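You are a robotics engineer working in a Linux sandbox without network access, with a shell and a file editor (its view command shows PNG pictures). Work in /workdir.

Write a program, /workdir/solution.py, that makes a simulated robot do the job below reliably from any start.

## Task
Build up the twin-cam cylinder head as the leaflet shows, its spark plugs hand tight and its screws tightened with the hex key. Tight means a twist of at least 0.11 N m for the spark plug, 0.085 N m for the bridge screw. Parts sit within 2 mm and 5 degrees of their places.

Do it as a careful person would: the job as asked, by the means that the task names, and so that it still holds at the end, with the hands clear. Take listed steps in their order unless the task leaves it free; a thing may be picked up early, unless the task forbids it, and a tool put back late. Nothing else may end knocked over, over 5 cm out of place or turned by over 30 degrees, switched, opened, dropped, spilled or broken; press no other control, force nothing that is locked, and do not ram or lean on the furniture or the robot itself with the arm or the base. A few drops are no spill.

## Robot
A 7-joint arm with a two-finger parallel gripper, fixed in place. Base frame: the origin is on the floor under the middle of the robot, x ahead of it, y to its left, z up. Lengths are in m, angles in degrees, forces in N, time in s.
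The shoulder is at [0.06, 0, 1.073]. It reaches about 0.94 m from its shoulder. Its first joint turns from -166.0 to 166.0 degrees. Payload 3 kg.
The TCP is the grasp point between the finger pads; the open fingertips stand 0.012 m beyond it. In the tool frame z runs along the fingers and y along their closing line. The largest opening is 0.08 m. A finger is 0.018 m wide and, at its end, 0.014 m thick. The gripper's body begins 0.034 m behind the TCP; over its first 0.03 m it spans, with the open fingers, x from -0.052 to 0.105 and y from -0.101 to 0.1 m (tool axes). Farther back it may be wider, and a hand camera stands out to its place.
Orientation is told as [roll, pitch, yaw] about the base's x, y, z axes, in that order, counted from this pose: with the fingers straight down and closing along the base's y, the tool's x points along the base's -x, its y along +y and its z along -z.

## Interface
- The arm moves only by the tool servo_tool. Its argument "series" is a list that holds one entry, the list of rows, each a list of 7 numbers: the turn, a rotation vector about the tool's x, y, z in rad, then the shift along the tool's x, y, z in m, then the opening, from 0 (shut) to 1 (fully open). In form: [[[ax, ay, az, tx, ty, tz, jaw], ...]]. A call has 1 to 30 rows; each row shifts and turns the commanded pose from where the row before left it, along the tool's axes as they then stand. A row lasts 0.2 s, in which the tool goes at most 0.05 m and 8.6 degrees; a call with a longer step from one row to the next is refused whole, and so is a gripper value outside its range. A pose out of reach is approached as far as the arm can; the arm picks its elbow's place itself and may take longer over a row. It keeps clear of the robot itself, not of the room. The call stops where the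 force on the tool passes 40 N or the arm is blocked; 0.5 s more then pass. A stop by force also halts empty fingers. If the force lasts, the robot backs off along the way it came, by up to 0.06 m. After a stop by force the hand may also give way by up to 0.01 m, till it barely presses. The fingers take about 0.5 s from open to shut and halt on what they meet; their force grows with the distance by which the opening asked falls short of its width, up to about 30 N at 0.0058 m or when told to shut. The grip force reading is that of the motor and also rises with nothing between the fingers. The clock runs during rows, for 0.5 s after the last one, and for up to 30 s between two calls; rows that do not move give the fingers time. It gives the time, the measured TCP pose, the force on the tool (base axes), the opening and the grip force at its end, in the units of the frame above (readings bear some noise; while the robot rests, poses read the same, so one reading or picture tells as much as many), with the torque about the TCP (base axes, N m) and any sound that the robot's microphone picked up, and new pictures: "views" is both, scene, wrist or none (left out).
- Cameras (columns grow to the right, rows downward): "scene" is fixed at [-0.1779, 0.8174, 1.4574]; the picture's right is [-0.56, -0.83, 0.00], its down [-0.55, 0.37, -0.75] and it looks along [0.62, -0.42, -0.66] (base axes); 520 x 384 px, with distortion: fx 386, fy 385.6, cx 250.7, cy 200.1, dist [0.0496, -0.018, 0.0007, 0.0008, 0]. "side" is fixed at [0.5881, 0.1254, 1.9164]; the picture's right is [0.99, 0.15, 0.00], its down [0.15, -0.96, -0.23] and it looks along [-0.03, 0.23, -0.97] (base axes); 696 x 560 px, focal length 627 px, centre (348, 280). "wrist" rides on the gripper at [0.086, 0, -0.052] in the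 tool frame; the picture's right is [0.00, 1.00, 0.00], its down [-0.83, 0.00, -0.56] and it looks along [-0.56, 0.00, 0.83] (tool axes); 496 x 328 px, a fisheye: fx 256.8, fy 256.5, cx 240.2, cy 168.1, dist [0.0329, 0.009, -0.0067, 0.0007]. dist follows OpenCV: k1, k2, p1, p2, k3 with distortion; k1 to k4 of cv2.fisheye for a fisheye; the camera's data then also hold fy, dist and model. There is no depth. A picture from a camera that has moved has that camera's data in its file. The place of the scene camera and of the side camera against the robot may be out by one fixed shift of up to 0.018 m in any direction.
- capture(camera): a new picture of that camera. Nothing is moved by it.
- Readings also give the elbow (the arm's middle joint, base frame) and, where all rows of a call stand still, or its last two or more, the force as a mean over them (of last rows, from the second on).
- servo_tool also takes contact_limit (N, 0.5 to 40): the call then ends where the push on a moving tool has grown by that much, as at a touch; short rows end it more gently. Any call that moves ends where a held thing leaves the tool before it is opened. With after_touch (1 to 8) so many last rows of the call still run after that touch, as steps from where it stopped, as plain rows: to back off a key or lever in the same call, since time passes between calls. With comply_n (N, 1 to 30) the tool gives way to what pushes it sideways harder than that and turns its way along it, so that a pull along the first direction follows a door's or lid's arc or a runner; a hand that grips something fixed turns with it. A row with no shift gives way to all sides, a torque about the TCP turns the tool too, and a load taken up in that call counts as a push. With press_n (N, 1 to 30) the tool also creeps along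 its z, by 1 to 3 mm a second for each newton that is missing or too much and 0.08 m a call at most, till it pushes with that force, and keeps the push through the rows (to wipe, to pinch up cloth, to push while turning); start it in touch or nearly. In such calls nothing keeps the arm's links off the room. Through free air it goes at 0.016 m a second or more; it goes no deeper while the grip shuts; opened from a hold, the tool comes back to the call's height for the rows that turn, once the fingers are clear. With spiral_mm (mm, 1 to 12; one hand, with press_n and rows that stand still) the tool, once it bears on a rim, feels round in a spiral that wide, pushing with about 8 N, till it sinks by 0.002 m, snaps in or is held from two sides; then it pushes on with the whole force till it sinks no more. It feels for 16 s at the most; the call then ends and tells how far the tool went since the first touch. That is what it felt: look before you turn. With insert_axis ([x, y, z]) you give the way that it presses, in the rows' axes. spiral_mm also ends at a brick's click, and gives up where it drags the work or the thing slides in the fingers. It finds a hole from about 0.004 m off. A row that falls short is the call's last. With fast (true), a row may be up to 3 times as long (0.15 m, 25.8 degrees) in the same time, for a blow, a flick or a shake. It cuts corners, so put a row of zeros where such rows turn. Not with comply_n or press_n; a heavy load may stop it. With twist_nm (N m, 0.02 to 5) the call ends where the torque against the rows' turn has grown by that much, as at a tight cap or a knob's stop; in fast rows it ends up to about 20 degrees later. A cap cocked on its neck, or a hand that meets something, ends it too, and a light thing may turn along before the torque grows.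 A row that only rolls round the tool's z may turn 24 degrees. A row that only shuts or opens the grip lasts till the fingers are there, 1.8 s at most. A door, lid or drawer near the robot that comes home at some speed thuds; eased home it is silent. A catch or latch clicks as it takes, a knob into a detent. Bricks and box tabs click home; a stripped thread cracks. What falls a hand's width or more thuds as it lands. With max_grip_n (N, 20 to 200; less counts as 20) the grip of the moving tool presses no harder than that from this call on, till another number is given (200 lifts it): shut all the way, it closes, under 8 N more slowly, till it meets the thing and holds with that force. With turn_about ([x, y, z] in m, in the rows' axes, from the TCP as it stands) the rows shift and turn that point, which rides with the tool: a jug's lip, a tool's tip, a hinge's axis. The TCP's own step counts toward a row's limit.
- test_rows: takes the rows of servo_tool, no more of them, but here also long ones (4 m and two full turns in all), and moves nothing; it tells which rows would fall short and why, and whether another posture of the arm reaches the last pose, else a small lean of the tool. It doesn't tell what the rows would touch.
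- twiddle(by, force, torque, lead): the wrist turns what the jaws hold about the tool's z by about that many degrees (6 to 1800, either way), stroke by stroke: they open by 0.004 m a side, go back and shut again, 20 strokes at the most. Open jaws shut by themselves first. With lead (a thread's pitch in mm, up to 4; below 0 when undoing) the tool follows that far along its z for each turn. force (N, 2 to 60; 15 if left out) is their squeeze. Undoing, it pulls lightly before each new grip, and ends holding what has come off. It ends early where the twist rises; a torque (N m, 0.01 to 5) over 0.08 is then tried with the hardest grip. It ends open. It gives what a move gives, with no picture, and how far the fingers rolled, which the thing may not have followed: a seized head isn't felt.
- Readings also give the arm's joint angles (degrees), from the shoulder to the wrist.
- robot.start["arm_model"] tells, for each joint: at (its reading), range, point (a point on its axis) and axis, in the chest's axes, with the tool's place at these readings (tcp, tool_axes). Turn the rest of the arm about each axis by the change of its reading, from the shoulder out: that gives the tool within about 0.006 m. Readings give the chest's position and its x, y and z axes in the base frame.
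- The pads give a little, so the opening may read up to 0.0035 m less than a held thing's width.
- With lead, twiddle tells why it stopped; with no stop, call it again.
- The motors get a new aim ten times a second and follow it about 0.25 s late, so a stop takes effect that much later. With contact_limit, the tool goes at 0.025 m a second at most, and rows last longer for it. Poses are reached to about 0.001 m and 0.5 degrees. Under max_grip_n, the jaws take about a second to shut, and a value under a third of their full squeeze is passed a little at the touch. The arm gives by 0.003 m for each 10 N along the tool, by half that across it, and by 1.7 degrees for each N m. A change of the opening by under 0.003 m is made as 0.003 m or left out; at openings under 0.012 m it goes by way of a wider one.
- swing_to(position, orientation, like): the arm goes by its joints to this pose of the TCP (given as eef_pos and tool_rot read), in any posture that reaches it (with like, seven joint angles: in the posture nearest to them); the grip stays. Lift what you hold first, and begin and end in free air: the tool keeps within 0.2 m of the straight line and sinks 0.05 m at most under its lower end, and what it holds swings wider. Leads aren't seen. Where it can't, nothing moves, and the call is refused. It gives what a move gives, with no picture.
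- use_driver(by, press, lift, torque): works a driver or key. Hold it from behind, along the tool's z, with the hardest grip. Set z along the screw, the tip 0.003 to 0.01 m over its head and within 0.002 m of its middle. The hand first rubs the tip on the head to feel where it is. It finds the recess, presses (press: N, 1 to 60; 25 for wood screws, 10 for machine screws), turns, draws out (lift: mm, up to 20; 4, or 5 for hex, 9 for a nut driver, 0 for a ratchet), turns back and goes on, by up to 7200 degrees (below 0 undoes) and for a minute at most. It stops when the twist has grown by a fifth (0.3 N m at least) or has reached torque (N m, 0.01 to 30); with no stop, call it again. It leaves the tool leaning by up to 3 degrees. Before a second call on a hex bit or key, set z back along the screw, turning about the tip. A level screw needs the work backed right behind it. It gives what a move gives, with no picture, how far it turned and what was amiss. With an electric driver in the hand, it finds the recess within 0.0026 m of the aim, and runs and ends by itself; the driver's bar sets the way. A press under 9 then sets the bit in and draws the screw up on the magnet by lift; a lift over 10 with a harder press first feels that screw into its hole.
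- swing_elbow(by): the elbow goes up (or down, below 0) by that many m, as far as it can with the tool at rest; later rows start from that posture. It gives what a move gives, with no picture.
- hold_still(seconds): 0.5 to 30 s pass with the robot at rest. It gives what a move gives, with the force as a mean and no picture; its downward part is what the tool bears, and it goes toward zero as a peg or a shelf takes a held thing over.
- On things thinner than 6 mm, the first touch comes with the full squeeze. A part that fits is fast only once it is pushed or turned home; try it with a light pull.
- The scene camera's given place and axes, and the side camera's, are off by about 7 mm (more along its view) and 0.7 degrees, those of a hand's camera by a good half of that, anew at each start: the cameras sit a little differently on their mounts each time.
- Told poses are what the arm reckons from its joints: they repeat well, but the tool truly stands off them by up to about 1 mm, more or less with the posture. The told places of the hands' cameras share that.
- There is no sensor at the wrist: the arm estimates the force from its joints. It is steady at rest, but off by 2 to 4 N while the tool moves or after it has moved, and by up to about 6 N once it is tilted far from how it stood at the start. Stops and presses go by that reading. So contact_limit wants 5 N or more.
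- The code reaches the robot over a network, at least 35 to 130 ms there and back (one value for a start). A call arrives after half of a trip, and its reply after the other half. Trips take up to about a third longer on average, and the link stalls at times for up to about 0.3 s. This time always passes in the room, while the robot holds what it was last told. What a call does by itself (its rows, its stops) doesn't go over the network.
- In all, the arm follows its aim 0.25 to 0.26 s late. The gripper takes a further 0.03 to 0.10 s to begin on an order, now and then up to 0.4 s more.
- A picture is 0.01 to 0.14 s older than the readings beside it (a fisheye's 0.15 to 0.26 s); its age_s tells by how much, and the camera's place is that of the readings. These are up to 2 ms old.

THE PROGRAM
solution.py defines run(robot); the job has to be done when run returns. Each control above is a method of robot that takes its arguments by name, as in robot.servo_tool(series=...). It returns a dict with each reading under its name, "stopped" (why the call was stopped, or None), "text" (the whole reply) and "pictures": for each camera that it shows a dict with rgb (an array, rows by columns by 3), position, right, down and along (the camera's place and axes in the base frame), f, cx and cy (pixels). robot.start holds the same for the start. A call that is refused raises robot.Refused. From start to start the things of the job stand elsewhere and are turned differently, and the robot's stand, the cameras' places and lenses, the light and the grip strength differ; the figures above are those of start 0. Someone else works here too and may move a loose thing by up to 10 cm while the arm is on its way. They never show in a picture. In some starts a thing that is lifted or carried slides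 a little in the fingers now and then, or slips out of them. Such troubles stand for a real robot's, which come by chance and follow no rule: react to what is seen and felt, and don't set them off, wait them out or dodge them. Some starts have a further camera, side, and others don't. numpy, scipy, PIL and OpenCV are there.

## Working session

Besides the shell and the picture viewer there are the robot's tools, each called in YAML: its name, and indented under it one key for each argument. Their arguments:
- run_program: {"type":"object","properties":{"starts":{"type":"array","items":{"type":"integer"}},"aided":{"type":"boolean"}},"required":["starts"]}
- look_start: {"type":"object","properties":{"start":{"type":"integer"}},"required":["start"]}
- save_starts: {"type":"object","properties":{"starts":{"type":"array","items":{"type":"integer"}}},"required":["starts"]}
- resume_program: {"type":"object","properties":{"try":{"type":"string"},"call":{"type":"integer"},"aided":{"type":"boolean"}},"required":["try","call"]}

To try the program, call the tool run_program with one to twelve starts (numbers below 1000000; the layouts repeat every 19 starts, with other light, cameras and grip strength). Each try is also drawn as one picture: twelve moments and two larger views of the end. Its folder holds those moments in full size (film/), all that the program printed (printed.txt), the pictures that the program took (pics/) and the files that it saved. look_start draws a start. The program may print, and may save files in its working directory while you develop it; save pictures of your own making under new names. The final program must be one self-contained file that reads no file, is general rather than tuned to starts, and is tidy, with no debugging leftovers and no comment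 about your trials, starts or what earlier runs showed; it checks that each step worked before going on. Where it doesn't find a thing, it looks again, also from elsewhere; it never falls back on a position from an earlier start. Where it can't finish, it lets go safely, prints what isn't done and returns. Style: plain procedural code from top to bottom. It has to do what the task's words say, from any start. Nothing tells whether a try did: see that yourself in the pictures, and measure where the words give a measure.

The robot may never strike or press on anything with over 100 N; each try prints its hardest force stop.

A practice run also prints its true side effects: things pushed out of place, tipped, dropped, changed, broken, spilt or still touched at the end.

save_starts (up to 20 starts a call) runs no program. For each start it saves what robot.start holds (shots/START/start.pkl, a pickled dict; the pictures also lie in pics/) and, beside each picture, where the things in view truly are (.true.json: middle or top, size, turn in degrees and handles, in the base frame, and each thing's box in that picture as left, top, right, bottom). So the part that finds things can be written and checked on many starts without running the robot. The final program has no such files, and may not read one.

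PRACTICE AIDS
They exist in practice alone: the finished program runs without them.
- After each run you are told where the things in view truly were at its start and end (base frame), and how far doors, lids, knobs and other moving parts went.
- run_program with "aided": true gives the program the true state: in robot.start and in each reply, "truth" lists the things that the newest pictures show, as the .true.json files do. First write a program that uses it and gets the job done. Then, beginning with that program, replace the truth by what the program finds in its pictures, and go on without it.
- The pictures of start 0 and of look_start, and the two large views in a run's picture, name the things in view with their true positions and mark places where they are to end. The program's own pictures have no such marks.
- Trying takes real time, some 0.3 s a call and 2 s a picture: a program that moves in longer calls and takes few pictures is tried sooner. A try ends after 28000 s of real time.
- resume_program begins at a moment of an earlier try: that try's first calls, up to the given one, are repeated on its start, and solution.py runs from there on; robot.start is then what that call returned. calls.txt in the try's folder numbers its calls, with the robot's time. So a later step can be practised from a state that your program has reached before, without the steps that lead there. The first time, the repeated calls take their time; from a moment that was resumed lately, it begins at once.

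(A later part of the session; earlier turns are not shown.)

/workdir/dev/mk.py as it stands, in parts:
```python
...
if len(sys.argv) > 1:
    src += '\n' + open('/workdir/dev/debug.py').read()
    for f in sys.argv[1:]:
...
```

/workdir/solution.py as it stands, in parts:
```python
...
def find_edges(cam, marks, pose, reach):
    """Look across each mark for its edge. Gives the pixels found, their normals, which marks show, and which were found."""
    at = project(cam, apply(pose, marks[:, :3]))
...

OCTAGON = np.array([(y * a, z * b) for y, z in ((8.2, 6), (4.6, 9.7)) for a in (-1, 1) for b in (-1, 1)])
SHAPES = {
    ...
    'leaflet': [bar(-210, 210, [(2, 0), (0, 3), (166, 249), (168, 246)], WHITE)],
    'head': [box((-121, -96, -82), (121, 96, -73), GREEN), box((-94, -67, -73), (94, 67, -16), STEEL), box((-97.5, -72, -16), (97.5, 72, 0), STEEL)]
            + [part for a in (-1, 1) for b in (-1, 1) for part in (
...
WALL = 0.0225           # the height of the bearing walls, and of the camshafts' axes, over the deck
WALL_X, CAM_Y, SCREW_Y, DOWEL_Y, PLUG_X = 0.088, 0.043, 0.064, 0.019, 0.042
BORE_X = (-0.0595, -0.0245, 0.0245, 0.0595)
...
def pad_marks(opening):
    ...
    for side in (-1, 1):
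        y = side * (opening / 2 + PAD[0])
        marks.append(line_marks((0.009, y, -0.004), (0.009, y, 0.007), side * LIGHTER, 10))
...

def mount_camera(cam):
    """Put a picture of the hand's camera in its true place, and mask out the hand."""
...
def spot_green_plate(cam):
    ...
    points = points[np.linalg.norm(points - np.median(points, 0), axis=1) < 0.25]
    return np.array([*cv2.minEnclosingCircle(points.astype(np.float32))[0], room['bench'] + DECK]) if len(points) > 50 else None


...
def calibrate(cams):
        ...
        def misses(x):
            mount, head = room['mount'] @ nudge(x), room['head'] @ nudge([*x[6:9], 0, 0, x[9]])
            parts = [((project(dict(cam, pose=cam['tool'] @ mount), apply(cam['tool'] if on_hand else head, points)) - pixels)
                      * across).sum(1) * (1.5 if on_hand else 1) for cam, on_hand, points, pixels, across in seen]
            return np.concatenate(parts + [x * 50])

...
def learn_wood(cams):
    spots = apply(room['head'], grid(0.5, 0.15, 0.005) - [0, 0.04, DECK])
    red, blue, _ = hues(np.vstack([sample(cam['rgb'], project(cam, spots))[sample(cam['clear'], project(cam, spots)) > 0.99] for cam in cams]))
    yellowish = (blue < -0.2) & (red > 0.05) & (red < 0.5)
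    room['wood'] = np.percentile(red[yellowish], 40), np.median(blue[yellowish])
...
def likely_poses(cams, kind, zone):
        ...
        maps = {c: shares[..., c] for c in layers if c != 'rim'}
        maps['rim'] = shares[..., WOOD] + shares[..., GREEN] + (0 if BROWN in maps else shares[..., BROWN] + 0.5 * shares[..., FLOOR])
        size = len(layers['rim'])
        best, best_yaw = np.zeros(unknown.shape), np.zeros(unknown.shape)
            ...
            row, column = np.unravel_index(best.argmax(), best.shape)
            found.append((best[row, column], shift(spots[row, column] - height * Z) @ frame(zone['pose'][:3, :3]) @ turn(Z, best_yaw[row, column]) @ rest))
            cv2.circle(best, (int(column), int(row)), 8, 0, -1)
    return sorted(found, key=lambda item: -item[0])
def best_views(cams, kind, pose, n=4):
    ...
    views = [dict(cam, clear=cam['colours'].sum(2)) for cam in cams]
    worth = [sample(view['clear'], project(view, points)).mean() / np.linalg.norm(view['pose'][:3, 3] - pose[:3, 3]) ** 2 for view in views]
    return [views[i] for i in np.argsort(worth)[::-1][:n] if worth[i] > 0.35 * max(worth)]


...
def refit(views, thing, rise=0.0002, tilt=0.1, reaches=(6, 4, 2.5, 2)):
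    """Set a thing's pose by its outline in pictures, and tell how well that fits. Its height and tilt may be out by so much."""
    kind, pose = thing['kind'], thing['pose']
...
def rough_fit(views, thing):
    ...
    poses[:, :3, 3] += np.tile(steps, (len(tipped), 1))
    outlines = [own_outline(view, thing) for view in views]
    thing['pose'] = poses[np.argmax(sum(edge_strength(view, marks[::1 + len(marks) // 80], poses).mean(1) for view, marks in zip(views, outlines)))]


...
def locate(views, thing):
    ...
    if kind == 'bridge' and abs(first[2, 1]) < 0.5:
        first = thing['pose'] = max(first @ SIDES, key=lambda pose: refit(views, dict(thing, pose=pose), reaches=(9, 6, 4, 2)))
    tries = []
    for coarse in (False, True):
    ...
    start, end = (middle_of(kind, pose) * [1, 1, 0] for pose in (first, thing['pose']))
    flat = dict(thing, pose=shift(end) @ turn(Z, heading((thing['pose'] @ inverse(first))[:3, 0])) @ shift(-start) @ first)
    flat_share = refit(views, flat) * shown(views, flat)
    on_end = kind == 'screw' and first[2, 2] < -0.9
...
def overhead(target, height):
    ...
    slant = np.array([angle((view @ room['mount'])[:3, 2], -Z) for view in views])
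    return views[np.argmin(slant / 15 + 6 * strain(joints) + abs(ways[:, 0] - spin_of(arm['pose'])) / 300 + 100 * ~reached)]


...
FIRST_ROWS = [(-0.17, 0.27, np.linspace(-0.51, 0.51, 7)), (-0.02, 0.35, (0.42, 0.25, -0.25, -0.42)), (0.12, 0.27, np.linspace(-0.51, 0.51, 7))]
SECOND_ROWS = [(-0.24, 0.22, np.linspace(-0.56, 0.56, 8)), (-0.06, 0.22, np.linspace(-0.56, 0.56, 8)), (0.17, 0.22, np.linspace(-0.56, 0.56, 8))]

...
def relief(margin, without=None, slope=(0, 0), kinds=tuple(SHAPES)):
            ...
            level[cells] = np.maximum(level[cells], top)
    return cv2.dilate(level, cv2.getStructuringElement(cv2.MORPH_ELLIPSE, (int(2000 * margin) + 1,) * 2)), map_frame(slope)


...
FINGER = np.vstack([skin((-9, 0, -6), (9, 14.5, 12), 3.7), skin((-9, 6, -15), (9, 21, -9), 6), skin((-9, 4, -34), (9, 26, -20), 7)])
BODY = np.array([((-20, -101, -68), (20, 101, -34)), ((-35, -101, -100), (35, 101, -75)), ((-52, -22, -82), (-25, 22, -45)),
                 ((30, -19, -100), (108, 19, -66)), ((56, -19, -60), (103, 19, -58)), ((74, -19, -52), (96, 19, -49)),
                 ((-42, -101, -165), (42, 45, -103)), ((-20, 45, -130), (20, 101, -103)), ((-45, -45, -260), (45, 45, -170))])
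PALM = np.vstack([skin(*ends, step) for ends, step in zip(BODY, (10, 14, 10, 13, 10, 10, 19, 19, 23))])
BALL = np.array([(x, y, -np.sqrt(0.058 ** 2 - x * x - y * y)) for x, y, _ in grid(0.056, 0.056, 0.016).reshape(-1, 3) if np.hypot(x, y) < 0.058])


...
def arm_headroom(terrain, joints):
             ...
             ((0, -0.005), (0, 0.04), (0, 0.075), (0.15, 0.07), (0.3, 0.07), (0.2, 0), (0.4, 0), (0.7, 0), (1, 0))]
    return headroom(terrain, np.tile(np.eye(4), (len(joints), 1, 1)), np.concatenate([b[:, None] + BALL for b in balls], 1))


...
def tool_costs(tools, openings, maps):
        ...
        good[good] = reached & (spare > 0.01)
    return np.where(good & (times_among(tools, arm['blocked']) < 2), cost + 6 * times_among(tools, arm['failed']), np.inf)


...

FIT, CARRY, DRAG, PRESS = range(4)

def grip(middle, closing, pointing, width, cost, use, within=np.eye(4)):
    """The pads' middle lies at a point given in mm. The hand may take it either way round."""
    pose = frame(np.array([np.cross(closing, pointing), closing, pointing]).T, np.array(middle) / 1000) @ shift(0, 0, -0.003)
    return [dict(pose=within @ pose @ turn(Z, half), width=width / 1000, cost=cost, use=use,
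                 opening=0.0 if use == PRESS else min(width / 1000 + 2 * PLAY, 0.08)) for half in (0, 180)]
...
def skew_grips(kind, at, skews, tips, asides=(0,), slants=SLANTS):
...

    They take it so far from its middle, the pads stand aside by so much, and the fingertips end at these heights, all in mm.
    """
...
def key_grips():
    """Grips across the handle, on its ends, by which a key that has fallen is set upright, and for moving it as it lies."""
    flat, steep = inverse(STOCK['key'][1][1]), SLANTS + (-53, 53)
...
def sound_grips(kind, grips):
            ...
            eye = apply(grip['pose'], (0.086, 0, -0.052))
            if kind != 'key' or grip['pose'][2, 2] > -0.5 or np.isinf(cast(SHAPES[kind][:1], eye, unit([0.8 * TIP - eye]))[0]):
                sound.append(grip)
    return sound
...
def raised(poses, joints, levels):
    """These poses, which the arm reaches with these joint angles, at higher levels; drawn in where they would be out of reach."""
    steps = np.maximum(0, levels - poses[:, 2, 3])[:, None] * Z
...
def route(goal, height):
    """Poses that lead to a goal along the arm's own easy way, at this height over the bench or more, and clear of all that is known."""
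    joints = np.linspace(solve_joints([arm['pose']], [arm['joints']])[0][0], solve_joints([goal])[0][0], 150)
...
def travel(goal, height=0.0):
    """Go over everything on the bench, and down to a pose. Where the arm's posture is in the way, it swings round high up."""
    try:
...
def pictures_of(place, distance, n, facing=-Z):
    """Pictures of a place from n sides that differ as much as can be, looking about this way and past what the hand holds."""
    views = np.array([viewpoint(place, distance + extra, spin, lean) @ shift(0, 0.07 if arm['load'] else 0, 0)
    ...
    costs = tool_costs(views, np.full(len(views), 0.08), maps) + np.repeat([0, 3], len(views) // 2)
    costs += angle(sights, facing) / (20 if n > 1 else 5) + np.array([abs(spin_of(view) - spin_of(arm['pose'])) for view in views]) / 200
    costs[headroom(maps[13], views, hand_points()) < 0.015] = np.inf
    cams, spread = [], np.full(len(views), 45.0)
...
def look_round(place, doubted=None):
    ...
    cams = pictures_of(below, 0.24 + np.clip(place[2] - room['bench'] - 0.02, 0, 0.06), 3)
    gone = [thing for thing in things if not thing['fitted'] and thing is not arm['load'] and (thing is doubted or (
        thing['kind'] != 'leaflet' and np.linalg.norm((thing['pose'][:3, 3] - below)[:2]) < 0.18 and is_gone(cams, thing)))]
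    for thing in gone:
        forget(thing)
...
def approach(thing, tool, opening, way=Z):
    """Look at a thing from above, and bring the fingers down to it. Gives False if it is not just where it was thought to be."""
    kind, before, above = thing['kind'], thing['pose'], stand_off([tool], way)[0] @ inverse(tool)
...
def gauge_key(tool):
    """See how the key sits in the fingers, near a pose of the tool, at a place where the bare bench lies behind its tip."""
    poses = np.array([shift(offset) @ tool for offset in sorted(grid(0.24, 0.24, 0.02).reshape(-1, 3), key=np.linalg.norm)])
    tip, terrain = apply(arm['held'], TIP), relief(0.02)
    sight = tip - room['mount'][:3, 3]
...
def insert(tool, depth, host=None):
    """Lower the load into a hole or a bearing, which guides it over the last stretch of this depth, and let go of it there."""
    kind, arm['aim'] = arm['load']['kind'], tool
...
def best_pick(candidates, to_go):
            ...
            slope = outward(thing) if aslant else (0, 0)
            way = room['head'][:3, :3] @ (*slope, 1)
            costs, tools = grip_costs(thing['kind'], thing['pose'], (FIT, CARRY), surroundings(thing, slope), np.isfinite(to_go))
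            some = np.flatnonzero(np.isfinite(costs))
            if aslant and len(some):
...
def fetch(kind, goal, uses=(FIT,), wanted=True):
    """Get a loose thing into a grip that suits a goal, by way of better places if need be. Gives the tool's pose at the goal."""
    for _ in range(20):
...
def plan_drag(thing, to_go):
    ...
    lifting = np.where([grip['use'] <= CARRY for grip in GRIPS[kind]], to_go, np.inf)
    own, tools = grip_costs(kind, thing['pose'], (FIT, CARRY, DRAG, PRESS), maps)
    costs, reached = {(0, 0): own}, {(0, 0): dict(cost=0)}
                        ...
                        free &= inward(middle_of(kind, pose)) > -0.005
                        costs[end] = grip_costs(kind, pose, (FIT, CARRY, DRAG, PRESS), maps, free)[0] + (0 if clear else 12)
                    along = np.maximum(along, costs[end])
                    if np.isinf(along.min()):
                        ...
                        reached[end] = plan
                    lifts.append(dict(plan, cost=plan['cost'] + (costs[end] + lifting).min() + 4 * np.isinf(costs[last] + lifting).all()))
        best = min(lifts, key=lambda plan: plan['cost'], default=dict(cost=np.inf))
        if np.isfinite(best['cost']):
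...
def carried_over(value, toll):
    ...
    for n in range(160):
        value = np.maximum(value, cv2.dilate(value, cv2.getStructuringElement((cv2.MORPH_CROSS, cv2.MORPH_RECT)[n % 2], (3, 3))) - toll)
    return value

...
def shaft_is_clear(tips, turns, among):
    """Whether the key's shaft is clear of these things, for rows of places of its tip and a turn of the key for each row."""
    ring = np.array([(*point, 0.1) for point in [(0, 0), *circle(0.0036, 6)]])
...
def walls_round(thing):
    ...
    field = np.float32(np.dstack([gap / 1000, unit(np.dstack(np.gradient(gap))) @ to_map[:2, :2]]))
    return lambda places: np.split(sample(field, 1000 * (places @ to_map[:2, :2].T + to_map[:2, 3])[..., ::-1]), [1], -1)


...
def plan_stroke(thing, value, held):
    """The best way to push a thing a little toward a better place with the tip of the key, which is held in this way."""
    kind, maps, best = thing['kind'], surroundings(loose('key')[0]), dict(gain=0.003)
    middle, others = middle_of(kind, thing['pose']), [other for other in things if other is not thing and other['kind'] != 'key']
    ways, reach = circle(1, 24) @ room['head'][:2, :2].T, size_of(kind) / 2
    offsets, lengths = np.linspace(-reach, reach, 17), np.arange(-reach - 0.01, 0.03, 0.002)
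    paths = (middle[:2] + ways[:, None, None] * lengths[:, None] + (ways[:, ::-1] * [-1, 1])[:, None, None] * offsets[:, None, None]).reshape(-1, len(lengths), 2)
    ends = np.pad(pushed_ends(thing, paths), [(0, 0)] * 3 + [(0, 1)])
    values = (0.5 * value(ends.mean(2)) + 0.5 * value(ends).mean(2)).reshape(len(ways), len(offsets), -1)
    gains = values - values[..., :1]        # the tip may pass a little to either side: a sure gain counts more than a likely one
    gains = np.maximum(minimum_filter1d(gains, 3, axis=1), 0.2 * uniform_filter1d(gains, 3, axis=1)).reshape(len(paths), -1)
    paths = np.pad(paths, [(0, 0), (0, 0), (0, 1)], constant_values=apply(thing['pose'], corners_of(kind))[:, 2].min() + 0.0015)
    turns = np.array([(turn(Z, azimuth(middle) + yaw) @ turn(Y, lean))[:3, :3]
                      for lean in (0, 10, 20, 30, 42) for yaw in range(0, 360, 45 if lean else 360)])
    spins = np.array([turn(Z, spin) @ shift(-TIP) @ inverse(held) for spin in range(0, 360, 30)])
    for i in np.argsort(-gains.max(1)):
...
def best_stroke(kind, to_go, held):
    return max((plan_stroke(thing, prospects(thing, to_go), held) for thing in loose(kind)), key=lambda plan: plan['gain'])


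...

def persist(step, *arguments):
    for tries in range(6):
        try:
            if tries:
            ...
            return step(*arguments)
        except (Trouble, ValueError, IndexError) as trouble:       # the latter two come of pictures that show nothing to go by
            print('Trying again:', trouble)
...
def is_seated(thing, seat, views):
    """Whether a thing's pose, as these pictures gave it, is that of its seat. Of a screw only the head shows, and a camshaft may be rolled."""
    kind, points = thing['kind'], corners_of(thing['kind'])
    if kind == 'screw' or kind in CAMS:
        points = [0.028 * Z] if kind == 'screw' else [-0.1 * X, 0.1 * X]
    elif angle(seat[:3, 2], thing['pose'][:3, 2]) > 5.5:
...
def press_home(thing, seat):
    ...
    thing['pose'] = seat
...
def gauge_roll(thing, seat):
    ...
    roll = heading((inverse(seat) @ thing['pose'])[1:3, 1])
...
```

```bash
cd /workdir; cat > dev/wrap.py <<'E'
import glob, io, tokenize, re
def brk(prefix, *marks):
    """break the line before each mark, aligned with the enclosing bracket"""
    f=glob.glob('/workdir/src/'+prefix+'*')[0]
    for m in marks:
        s=open(f).read()
        a,b=m.split('|',1) if m.count('|')==1 else m.split('¦')
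        key=a+' '+b
        assert s.count(key)==1,(f,m,s.count(key))
        i=s.index(key)+len(a)
        line=s.count('\n',0,i)+1; col=i-(s.rfind('\n',0,i)+1)
        st=[]
        for t in tokenize.generate_tokens(io.StringIO(s).readline):
            if t.start>=(line,col): break
            if t.type==tokenize.OP and t.string in '([{': st.append(t.end[1])
            if t.type==tokenize.OP and t.string in ')]}': st.pop()
        assert st,(f,m)
        open(f,'w').write(s[:i]+'\n'+' '*st[-1]+s[i+1:])
E
cat > /tmp/tidy.py <<'E'
import sys; sys.path.insert(0,'/workdir/dev')
from ed import *; from wrap import brk
sub('30','''"""Look across each mark for its edge. Gives the pixels found, their normals, which marks show, and which were found."""''','''"""Look across each mark for its edge. Gives the pixels, their normals, which marks show, and which were found."""''')
brk('35',"edges=np.array(edges),|colour=colour)","for x, size in ((33.2, 1), (36.7, 0.6))|for a in","BLACK, (x, 0))|for x, r in ((-95","(94, 67, -16), STEEL),|box((-97.5",
    "72 * b, 22.5), STEEL),|box((8 * a","88 * b, -37), STEEL),|box((67")
sub('40',"WALL_X, CAM_Y, SCREW_Y, DOWEL_Y, PLUG_X = 0.088, 0.043, 0.064, 0.019, 0.042","WALL_X, CAM_Y, SCREW_Y, PLUG_X = 0.088, 0.043, 0.064, 0.042")
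cut('40',"        y = side * (opening / 2 + PAD[0])","def mount_camera","""        y, change = side * opening / 2, side * LIGHTER
        marks += [line_marks((0.009, y + side * 0.0092, -0.004), (0.009, y + side * 0.0092, 0.007), change, 10),
                  line_marks((-0.007, y + side * 0.0085, -0.0058), (0.008, y + side * 0.0085, -0.0058), change, 10),
                  line_marks((0.009, y + side * 0.001, 0.0091), (0.009, y + side * 0.008, 0.0091), -change, 6)]
    return np.vstack(marks)


""")
brk('40',"0.003, LIGHTER, 12)|for y in")
sub('40',"""    return np.array([*cv2.minEnclosingCircle(points.astype(np.float32))[0], room['bench'] + DECK]) if len(points) > 50 else None
""","""    if len(points) <= 50:
        return None
    return np.array([*cv2.minEnclosingCircle(points.astype(np.float32))[0], room['bench'] + DECK])
""")
brk('40',".mean((0, 1))|for y in (0.0625")
sub('40',"""            parts = [((project(dict(cam, pose=cam['tool'] @ mount), apply(cam['tool'] if on_hand else head, points)) - pixels)
                      * across).sum(1) * (1.5 if on_hand else 1) for cam, on_hand, points, pixels, across in seen]
""","""            parts = []
            for cam, on_hand, points, pixels, across in seen:
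                at = project(dict(cam, pose=cam['tool'] @ mount), apply(cam['tool'] if on_hand else head, points))
                parts.append(((at - pixels) * across).sum(1) * (1.5 if on_hand else 1))
""")
sub('50',"""    red, blue, _ = hues(np.vstack([sample(cam['rgb'], project(cam, spots))[sample(cam['clear'], project(cam, spots)) > 0.99] for cam in cams]))
""","""    seen = [sample(cam['rgb'], project(cam, spots))[sample(cam['clear'], project(cam, spots)) > 0.99] for cam in cams]
    red, blue, _ = hues(np.vstack(seen))
""")
sub('50',"""        maps['rim'] = shares[..., WOOD] + shares[..., GREEN] + (0 if BROWN in maps else shares[..., BROWN] + 0.5 * shares[..., FLOOR])
""","""        bases = 0 if BROWN in maps else shares[..., BROWN] + 0.5 * shares[..., FLOOR]
        maps['rim'] = shares[..., WOOD] + shares[..., GREEN] + bases
""")
sub('50',"""            found.append((best[row, column], shift(spots[row, column] - height * Z) @ frame(zone['pose'][:3, :3]) @ turn(Z, best_yaw[row, column]) @ rest))
""","""            spot = shift(spots[row, column] - height * Z) @ frame(zone['pose'][:3, :3])
            found.append((best[row, column], spot @ turn(Z, best_yaw[row, column]) @ rest))
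""")
sub('50',"""    worth = [sample(view['clear'], project(view, points)).mean() / np.linalg.norm(view['pose'][:3, 3] - pose[:3, 3]) ** 2 for view in views]
    return [views[i] for i in np.argsort(worth)[::-1][:n] if worth[i] > 0.35 * max(worth)]
""","""    merits = [sample(view['clear'], project(view, points)).mean()
              / np.linalg.norm(view['pose'][:3, 3] - pose[:3, 3]) ** 2 for view in views]
    return [views[i] for i in np.argsort(merits)[::-1][:n] if merits[i] > 0.35 * max(merits)]
""")
sub('50','''"""Set a thing's pose by its outline in pictures, and tell how well that fits. Its height and tilt may be out by so much."""''','''"""Set a thing's pose by its outline, and tell how well that fits. Its height and tilt may be out by so much."""''')
sub('50',"""    outlines = [own_outline(view, thing) for view in views]
    thing['pose'] = poses[np.argmax(sum(edge_strength(view, marks[::1 + len(marks) // 80], poses).mean(1) for view, marks in zip(views, outlines)))]
""","""    outlines = [(view, own_outline(view, thing)) for view in views]
    scores = sum(edge_strength(view, marks[::1 + len(marks) // 80], poses).mean(1) for view, marks in outlines)
    thing['pose'] = poses[np.argmax(scores)]
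""")
brk('50',"some[None, :, :3]))).sum()|for view, some")
sub('50',"""        first = thing['pose'] = max(first @ SIDES, key=lambda pose: refit(views, dict(thing, pose=pose), reaches=(9, 6, 4, 2)))
""","""        first = max(first @ SIDES, key=lambda pose: refit(views, dict(thing, pose=pose), reaches=(9, 6, 4, 2)))
""")
sub('50',"""    flat = dict(thing, pose=shift(end) @ turn(Z, heading((thing['pose'] @ inverse(first))[:3, 0])) @ shift(-start) @ first)
""","""    yaw = heading((thing['pose'] @ inverse(first))[:3, 0])
    flat = dict(thing, pose=shift(end) @ turn(Z, yaw) @ shift(-start) @ first)
""")
brk('50',"middle_of(kind, other['pose']))|for other in of_kind","(0.42, 0.25, -0.25, -0.42)),|(0.12","room['bench'] - 0.16,|headroom(relief(0.02)")
sub('50',"SECOND_ROWS = [(-0.24, 0.22, np.linspace(-0.56, 0.56, 8)), (-0.06, 0.22, np.linspace(-0.56, 0.56, 8)), (0.17, 0.22, np.linspace(-0.56, 0.56, 8))]","SECOND_ROWS = [(y, 0.22, np.linspace(-0.56, 0.56, 8)) for y in (-0.24, -0.06, 0.17)]")
sub('50',"""    return views[np.argmin(slant / 15 + 6 * strain(joints) + abs(ways[:, 0] - spin_of(arm['pose'])) / 300 + 100 * ~reached)]
""","""    costs = slant / 15 + 6 * strain(joints) + abs(ways[:, 0] - spin_of(arm['pose'])) / 300 + 100 * ~reached
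    return views[costs.argmin()]
""")
brk('60',".astype(int)|for ends in (corners","(9, 21, -9), 6),|skin((-9, 4","- y * y))|for x, y, _ in grid",
    "fingers(opening)) < 0)|for margin, weight","slant < 60 else 0),|FIT if fits","for slant in range(45, 136, 15)|for g in","for slant in (0, 15, 30, 45)|for g in grip((offset",
    "slanted(slant), width,|cost + 7 *","[g for slant in steep|for g in grip((0, 0, -3","for slant in (-55, -45, 45, 55)|for g","for x in (-22, 22) for slant in SLANTS|for g",
    "for slant in (0, -15, 15)|for g in grip((0, 23","for y in (45, 70, 90) for slant in SLANTS|for g","for slant in (0, 10, 20, 30, 40)|for g","(0, -4, 4, -7, 7),|SLANTS + (-36",
    "for g in GRIPS[kind]])|for key in","< 0.02)|& (np.abs(tools - tool)")
cut('60',"BODY = np.array","PALM =","""BODY = np.array([((-20, -101, -68), (20, 101, -34)), ((-35, -101, -100), (35, 101, -75)),
                 ((-52, -22, -82), (-25, 22, -45)), ((30, -19, -100), (108, 19, -66)),
                 ((56, -19, -60), (103, 19, -58)), ((74, -19, -52), (96, 19, -49)),
                 ((-42, -101, -165), (42, 45, -103)), ((-20, 45, -130), (20, 101, -103)),
                 ((-45, -45, -260), (45, 45, -170))])
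""")
sub('60',"""    return cv2.dilate(level, cv2.getStructuringElement(cv2.MORPH_ELLIPSE, (int(2000 * margin) + 1,) * 2)), map_frame(slope)
""","""    disc = cv2.getStructuringElement(cv2.MORPH_ELLIPSE, (int(2000 * margin) + 1,) * 2)
    return cv2.dilate(level, disc), map_frame(slope)
""")
sub('60',"""    return headroom(terrain, np.tile(np.eye(4), (len(joints), 1, 1)), np.concatenate([b[:, None] + BALL for b in balls], 1))
""","""    shell = np.concatenate([ball[:, None] + BALL for ball in balls], 1)
    return headroom(terrain, np.tile(np.eye(4), (len(joints), 1, 1)), shell)
""")
sub('60',"""    return np.where(good & (times_among(tools, arm['blocked']) < 2), cost + 6 * times_among(tools, arm['failed']), np.inf)
""","""    good &= times_among(tools, arm['blocked']) < 2
    return np.where(good, cost + 6 * times_among(tools, arm['failed']), np.inf)
""")
sub('60',"""    pose = frame(np.array([np.cross(closing, pointing), closing, pointing]).T, np.array(middle) / 1000) @ shift(0, 0, -0.003)
""","""    axes = np.array([np.cross(closing, pointing), closing, pointing]).T
    pose = frame(axes, np.array(middle) / 1000) @ shift(0, 0, -0.003)
""")
sub('60',"    They take it so far from its middle, the pads stand aside by so much, and the fingertips end at these heights, all in mm.","    They take it so far from its middle, the pads stand aside by so much, and the fingertips end at these heights (mm).")
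sub('60','"""Grips across the handle, on its ends, by which a key that has fallen is set upright, and for moving it as it lies."""','"""Grips across the handle; on its ends, to set a fallen key upright; and for moving the key as it lies."""')
sub('60',"""            if kind != 'key' or grip['pose'][2, 2] > -0.5 or np.isinf(cast(SHAPES[kind][:1], eye, unit([0.8 * TIP - eye]))[0]):
""","""            from_above = kind == 'key' and grip['pose'][2, 2] <= -0.5
            if not from_above or np.isinf(cast(SHAPES[kind][:1], eye, unit([0.8 * TIP - eye]))[0]):
""")
sub('65','"""These poses, which the arm reaches with these joint angles, at higher levels; drawn in where they would be out of reach."""','"""Poses that the arm reaches with these joint angles, at higher levels; drawn in where those are out of reach."""')
sub('65','''"""Poses that lead to a goal along the arm's own easy way, at this height over the bench or more, and clear of all that is known."""''','''"""Poses along the arm's own easy way to a goal, at least this high over the bench, and clear of all things."""''')
sub('65','''"""Go over everything on the bench, and down to a pose. Where the arm's posture is in the way, it swings round high up."""''','''"""Go over everything on the bench, and down to a pose. If its posture hinders it, the arm swings round high up."""''')
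sub('65','"""Pictures of a place from n sides that differ as much as can be, looking about this way and past what the hand holds."""','"""Pictures of a place from n sides, as unlike as can be, facing about this way and past what the hand holds."""')
brk('65',"*solve_joints([goal])[0]]),|room['bench'] + 0.34","orientation=angles.tolist(),|like=","x + aside * np.array([-1, 1]))|for aside")
sub('65',"""    costs += angle(sights, facing) / (20 if n > 1 else 5) + np.array([abs(spin_of(view) - spin_of(arm['pose'])) for view in views]) / 200
""","""    spins = np.array([abs(spin_of(view) - spin_of(arm['pose'])) for view in views])
    costs += angle(sights, facing) / (20 if n > 1 else 5) + spins / 200
""")
sub('65',"""    gone = [thing for thing in things if not thing['fitted'] and thing is not arm['load'] and (thing is doubted or (
        thing['kind'] != 'leaflet' and np.linalg.norm((thing['pose'][:3, 3] - below)[:2]) < 0.18 and is_gone(cams, thing)))]
""","""    gone = []
    for thing in things:
        near = thing['kind'] != 'leaflet' and np.linalg.norm((thing['pose'][:3, 3] - below)[:2]) < 0.18
        if not thing['fitted'] and thing is not arm['load'] and (thing is doubted or near and is_gone(cams, thing)):
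            gone.append(thing)
""")
sub('70','"""Look at a thing from above, and bring the fingers down to it. Gives False if it is not just where it was thought to be."""','"""Look at a thing from above and bring the fingers down to it. Gives False if it is not just where it was."""')
sub('70','"""Lower the load into a hole or a bearing, which guides it over the last stretch of this depth, and let go of it there."""','"""Lower the load into a hole or a bearing, which guides it over a last stretch of this depth, and let go of it."""')
sub('70','''"""Get a loose thing into a grip that suits a goal, by way of better places if need be. Gives the tool's pose at the goal."""''','''"""Get a loose thing into a grip that suits a goal, with stopovers if need be. Gives the tool's pose there."""''')
sub('70','"""See how the key sits in the fingers, near a pose of the tool, at a place where the bare bench lies behind its tip."""','"""See how the key sits in the fingers, near a pose of the tool, where the bare bench lies behind its tip."""')
brk('70',"@ shift(spot) @ way|for host in","likenesses(thing['kind'], thing['pose']),|key=lambda")
sub('70',"""    poses = np.array([shift(offset) @ tool for offset in sorted(grid(0.24, 0.24, 0.02).reshape(-1, 3), key=np.linalg.norm)])
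""","""    steps = sorted(grid(0.24, 0.24, 0.02).reshape(-1, 3), key=np.linalg.norm)
    poses = np.array([shift(step) @ tool for step in steps])
""")
sub('70',"""            way = room['head'][:3, :3] @ (*slope, 1)
            costs, tools = grip_costs(thing['kind'], thing['pose'], (FIT, CARRY), surroundings(thing, slope), np.isfinite(to_go))
""","""            way, maps = room['head'][:3, :3] @ (*slope, 1), surroundings(thing, slope)
            costs, tools = grip_costs(thing['kind'], thing['pose'], (FIT, CARRY), maps, np.isfinite(to_go))
""")
brk('70',"best_pick([thing for thing in candidates|if kind in CAMS")
sub('75',"""                        costs[end] = grip_costs(kind, pose, (FIT, CARRY, DRAG, PRESS), maps, free)[0] + (0 if clear else 12)
""","""                        costs[end] = grip_costs(kind, pose, ANY_USE, maps, free)[0] + (0 if clear else 12)
""")
sub('75',"(FIT, CARRY, DRAG, PRESS), maps)","ANY_USE, maps)")
sub('60',"FIT, CARRY, DRAG, PRESS = range(4)","FIT, CARRY, DRAG, PRESS = ANY_USE = 0, 1, 2, 3")
brk('75',"tool=tools[along.argmin()],|step=shift")
sub('75',"""                    lifts.append(dict(plan, cost=plan['cost'] + (costs[end] + lifting).min() + 4 * np.isinf(costs[last] + lifting).all()))
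""","""                    barely = np.isinf(costs[last] + lifting).all()
                    lifts.append(dict(plan, cost=plan['cost'] + (costs[end] + lifting).min() + 4 * barely))
""")
sub('75',"""        value = np.maximum(value, cv2.dilate(value, cv2.getStructuringElement((cv2.MORPH_CROSS, cv2.MORPH_RECT)[n % 2], (3, 3))) - toll)
""","""        neighbours = cv2.getStructuringElement((cv2.MORPH_CROSS, cv2.MORPH_RECT)[n % 2], (3, 3))
        value = np.maximum(value, cv2.dilate(value, neighbours) - toll)
""")
sub('75','''"""Whether the key's shaft is clear of these things, for rows of places of its tip and a turn of the key for each row."""''','''"""Whether the key's shaft is clear of these things, for rows of places of its tip, each with a turn of the key."""''')
sub('75',"""    return lambda places: np.split(sample(field, 1000 * (places @ to_map[:2, :2].T + to_map[:2, 3])[..., ::-1]), [1], -1)
""","""    return lambda at: np.split(sample(field, 1000 * (at @ to_map[:2, :2].T + to_map[:2, 3])[..., ::-1]), [1], -1)
""")
sub('75','"""The best way to push a thing a little toward a better place with the tip of the key, which is held in this way."""','"""The best way to push a thing a little toward a better place with the tip of the key, which is held so."""')
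sub('75',"""    middle, others = middle_of(kind, thing['pose']), [other for other in things if other is not thing and other['kind'] != 'key']
""","""    middle, floor = middle_of(kind, thing['pose']), apply(thing['pose'], corners_of(kind))[:, 2].min()
    others = [other for other in things if other is not thing and other['kind'] != 'key']
""")
sub('75',"""    paths = (middle[:2] + ways[:, None, None] * lengths[:, None] + (ways[:, ::-1] * [-1, 1])[:, None, None] * offsets[:, None, None]).reshape(-1, len(lengths), 2)
""","""    asides = (ways[:, ::-1] * [-1, 1])[:, None, None] * offsets[:, None, None]
    paths = (middle[:2] + ways[:, None, None] * lengths[:, None] + asides).reshape(-1, len(lengths), 2)
""")
sub('75',"""    gains = values - values[..., :1]        # the tip may pass a little to either side: a sure gain counts more than a likely one
    gains = np.maximum(minimum_filter1d(gains, 3, axis=1), 0.2 * uniform_filter1d(gains, 3, axis=1)).reshape(len(paths), -1)
    paths = np.pad(paths, [(0, 0), (0, 0), (0, 1)], constant_values=apply(thing['pose'], corners_of(kind))[:, 2].min() + 0.0015)
""","""    gains = values - values[..., :1]
    # The tip may pass a little to either side: a sure gain counts more than a likely one.
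    sure, likely = minimum_filter1d(gains, 3, axis=1), uniform_filter1d(gains, 3, axis=1)
    gains = np.maximum(sure, 0.2 * likely).reshape(len(paths), -1)
    paths = np.pad(paths, [(0, 0), (0, 0), (0, 1)], constant_values=floor + 0.0015)
""")
sub('75',"""    return max((plan_stroke(thing, prospects(thing, to_go), held) for thing in loose(kind)), key=lambda plan: plan['gain'])
""","""    plans = [plan_stroke(thing, prospects(thing, to_go), held) for thing in loose(kind)]
    return max(plans, key=lambda plan: plan['gain'])
""")
sub('80',"""def persist(step, *arguments):
""",'''def persist(step, *arguments):
    """Take a step, anew after each mishap. Pictures that show nothing to go by raise a ValueError or an IndexError."""
''')
sub('80',"as trouble:       # the latter two come of pictures that show nothing to go by","as trouble:")
sub('80','''"""Whether a thing's pose, as these pictures gave it, is that of its seat. Of a screw only the head shows, and a camshaft may be rolled."""''','''"""Whether a thing's pose, as these pictures gave it, is that of its seat.

    Of a screw only the head shows, and a camshaft may be rolled.
    """''')
sub('80','"""Press a thing down with the shut fingertips; tells how far over its seat it then stands, or below zero if nothing is felt."""','"""Press a thing down with the shut fingertips. Tells how far over its seat it stands; below zero if it is not felt."""')
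sub('80','"""How far a camshaft in its bearings is rolled. Its lobes have told that roughly, and the twenty teeth of its sprocket tell it finely."""','"""How far a camshaft is rolled: roughly known by its lobes, and finely by the twenty teeth of its sprocket."""')
sub('80',"""    rest, fall = (shift(0, 0, drop) @ seat, 0) if kind == 'plug' else (seat, drop)      # a plug rests on its thread at first
""","""    # A plug rests on its thread at first; the other parts drop into their seats.
    rest, fall = (shift(0, 0, drop) @ seat, 0) if kind == 'plug' else (seat, drop)
""")
sub('80',"       # it leans only as much as the reach calls for","       # it leans no more than reach calls for")
sub('80',"""    return any(key is not arm['load'] and np.linalg.norm(key['pose'][:3, 3] - apply(stand['pose'], HOSTS['stand'][0][0])) < 0.008
""","""    return any(key is not arm['load']
               and np.linalg.norm(key['pose'][:3, 3] - apply(stand['pose'], HOSTS['stand'][0][0])) < 0.008
""")
import glob,re
for i,f in enumerate(sorted(glob.glob('/workdir/src/*.py'))):
    s=open(f).read().strip('\n')+'\n'
    open(f,'w').write(('\n\n' if i else '')+s)
E
python3 /tmp/tidy.py; python3 dev/mk.py; grep -n '.\{121,\}' src/*.py | cut -c1-220; grep -n -B3 -A1 '^# -----' solution.py | head -120
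```

```text
2358 lines
src/35_shapes.py:97:                                                                   box((8 * a, 66 * b, -59), (76 * a, 77 * b, -21), STEEL),
src/35_shapes.py:99:                                                                   box((67 * a, 77 * b, -43), (73 * a, 88 * b, -37), STEEL))],
src/80_job.py:77:    """Press a thing down with the shut fingertips. Tells how far over its seat it stands; below zero if it is not felt."""
28-    """The job cannot be finished."""
29-
30-
31:# ---------------------------------------------------------------- poses
32-
--
102-    return shift(place) @ turn(Z, azimuth(place)) @ turn(Y, -lean) @ turn(Z, spin) @ DOWN
103-
104-
105:# ---------------------------------------------------------------- cameras
106-
--
155-    return np.stack([x, y, 0 * x], -1)
156-
157-
158:# ---------------------------------------------------------------- the arm
159-
--
299-    move(shift(height * way) @ arm['pose'], step=0.015)
300-
301-
302:# ---------------------------------------------------------------- fitting outlines to pictures
303-# A mark is a row of nine numbers: a point of an outline, the outline's direction there, and the
--
399-    return shifts[(np.clip(change, -50, 50) * sample(cam['clear'], at + shifts)).sum(1).argmax(), 0]
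400-
401-
402:# ---------------------------------------------------------------- the shapes of things
403-# A shape is a list of convex solids, given in mm in the thing's own frame.
--
578-    return lambda eye: outline_of(SHAPES[thing['kind']], eye, pose[2, :3], others)
579-
580-
581:# ---------------------------------------------------------------- the head and the hand's camera
582-# The head's frame: the origin is in the middle of its deck, x runs along the camshafts, away from
--
770-    raise Lost('the cylinder head is not to be found')
771-
772-
773:# ---------------------------------------------------------------- finding things on the bench
774-
--
1075-SECOND_ROWS = [(y, 0.22, np.linspace(-0.56, 0.56, 8)) for y in (-0.24, -0.06, 0.17)]
1076-
1077-
1078:# ---------------------------------------------------------------- room for the hand
1079-
--
1192-    return np.where(good, cost + 6 * times_among(tools, arm['failed']), np.inf)
1193-
1194-
1195:# ---------------------------------------------------------------- ways to hold things
1196-# A grip is the tool's pose in the thing's frame, the thing's width there, a cost, and what it is good for:
--
1367-    return table.min(0) + costs, tools[table.argmin(0), np.arange(len(costs))]
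1368-
1369-
1370:# ---------------------------------------------------------------- getting about
1371-
--
1500-        take_stock(rows)
1501-
1502-
1503:# ---------------------------------------------------------------- taking and putting
1504-
--
1683-        raise Trouble('the %s has not stayed in the %s' % (kind, host['kind']))
1684-
1685-
1686:# ---------------------------------------------------------------- choosing grips and stopovers
1687-
--
1848-    raise Trouble('no %s could be taken' % kind)
1849-
1850-
1851:# ---------------------------------------------------------------- things that cannot be lifted where they lie
1852-
--
2063-        rake(candidates[0]['kind'], to_go)
2064-
2065-
2066:# ---------------------------------------------------------------- the job
2067-
```

```bash
cd /workdir; cat > /tmp/tidy2.py <<'E'
import sys; sys.path.insert(0,'/workdir/dev')
from ed import *
cut('35',"    'head': [box","}\nTIP","""    'head': cylinder_head(),
""")
sub('35',"OCTAGON = np","""def cylinder_head():
    \"\"\"The casting on its green plate, with bolts, dowels, bearing walls, port flanges and studs.\"\"\"
    parts = [box((-121, -96, -82), (121, 96, -73), GREEN), box((-94, -67, -73), (94, 67, -16), STEEL),
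             box((-97.5, -72, -16), (97.5, 72, 0), STEEL)]
    for a, b in product((-1, 1), (-1, 1)):
        parts += [post(-73, -66, 6.5, STEEL, (109 * a, 84 * b)), post(22, 31, 3.5, STEEL, (88 * a, 19 * b)),
                  box((79 * a, 0, 0), (97.5 * a, 72 * b, 22.5), STEEL),
                  box((8 * a, 66 * b, -59), (76 * a, 77 * b, -21), STEEL),
                  box((11 * a, 77 * b, -43), (17 * a, 88 * b, -37), STEEL),
                  box((67 * a, 77 * b, -43), (73 * a, 88 * b, -37), STEEL)]
    return parts


OCTAGON = np""")
sub('80','"""Press a thing down with the shut fingertips. Tells how far over its seat it stands; below zero if it is not felt."""','"""Press a thing down with the shut fingertips. Tells how far over its seat it stands; below zero if not felt."""')
E
python3 /tmp/tidy2.py; python3 dev/mk.py; grep -c '.\{121,\}' solution.py; cat /tmp/src_033/*.py > /tmp/old_sol.py; python3 - <<'E'
import numpy as np, importlib.util, time
def load(p):
    sp=importlib.util.spec_from_file_location('m',p); m=importlib.util.module_from_spec(sp); t=time.time(); sp.loader.exec_module(m); print(time.time()-t); return m
a=load('/tmp/old_sol.py'); b=load('/workdir/solution.py')
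for k in a.SHAPES: assert np.allclose(a.corners_of(k),b.corners_of(k)),k
for k in a.GRIPS: assert len(a.GRIPS[k])==len(b.GRIPS[k]) and all(np.allclose(x['pose'],y['pose']) and x['cost']==y['cost'] and x['use']==y['use'] for x,y in zip(a.GRIPS[k],b.GRIPS[k])),k
assert np.allclose(a.pad_marks(.03),b.pad_marks(.03)); assert np.allclose(a.PALM,b.PALM); assert np.allclose(a.head_marks(),b.head_marks())
print('same')
E
sed -n 1,40p dev/fake.py
```

```text
2364 lines
0
1.2930636405944824
1.0386414527893066
same
# offline dry run of the job's logic with perfect perception
from t50 import *
import t50, lib, os, traceback
G=lib.__dict__
def hs(p):
    h=inverse(room['head'])@p; return '(%d,%d,%d|%.1f %.1f %.1f)'%(*(h[:3,3]*1000),*h[:3,2])
OUT=[]
def say(*a): OUT.append(' '.join(map(str,a)))
def fsend(rows,**o):
    P=arm['pose']; tr=[]
    for r in rows:
        P=P@frame(place=r[3:6])@nudge([0,0,0,*r[:3]]); tr.append(P)
    j,ok=solve_joints([P],[arm['joints']])
    if not ok[0]:
        j,ok=solve_joints([P])
        if not ok[0]:
            miss=np.linalg.norm(chain(j)[0][0,:3,3]-P[:3,3])
            if miss>0.006: say('UNREACH%.0f'%(miss*1000),hs(P),[f.name for f in traceback.extract_stack()[-5:-1]])
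    arm.update(pose=P,joints=j[0],opening=max(arm['jaw']*0.08,arm['width'] if arm['load'] else 0))
    return dict(stopped=None)
def fcall(name,**k):
    if name in('twiddle','use_driver'):
        if name=='use_driver': arm['pose']=shift(0,0,-0.0117)@arm['pose']
        return dict(stopped='twist')
    if name=='swing_elbow': arm['joints']=solve_joints([arm['pose']])[0][0]
    say(name); return dict(stopped=None)
def fgrasp(thing,n):
    g=GRIPS[thing['kind']][n]; arm.update(load=thing,grip=g,number=n,held=inverse(g['pose']),width=g['width'],opening=g['width'],jaw=0)
    say(thing['kind'][:3]+('' if g['use']==FIT else '~'))
def flower(goal,limit=6):
    fsend(rows_along([goal])); return 0.003-0.003*(limit==6)+arm['pose'][2,3]-goal[2,3] if limit!=6 else 0.0
def ffind(thing):
    k=thing['kind']
    if k in TAPPETS+RODS:
        m=middle_of(k,thing['pose']); a=thing['pose'][:3,2]
        if k in TAPPETS: thing['pose']=shift(*m[:2],room['bench'])@frame(room['head'][:3,:3])
        if k in RODS and m[2]<room['bench']+0.014 and lies_flat(thing): thing['pose']=shift(*m[:2],room['bench'])@turn(Z,heading(a))@STOCK[k][1][0]
def wrapf(name,f):
    o=G[name]
    def g(*a):
```

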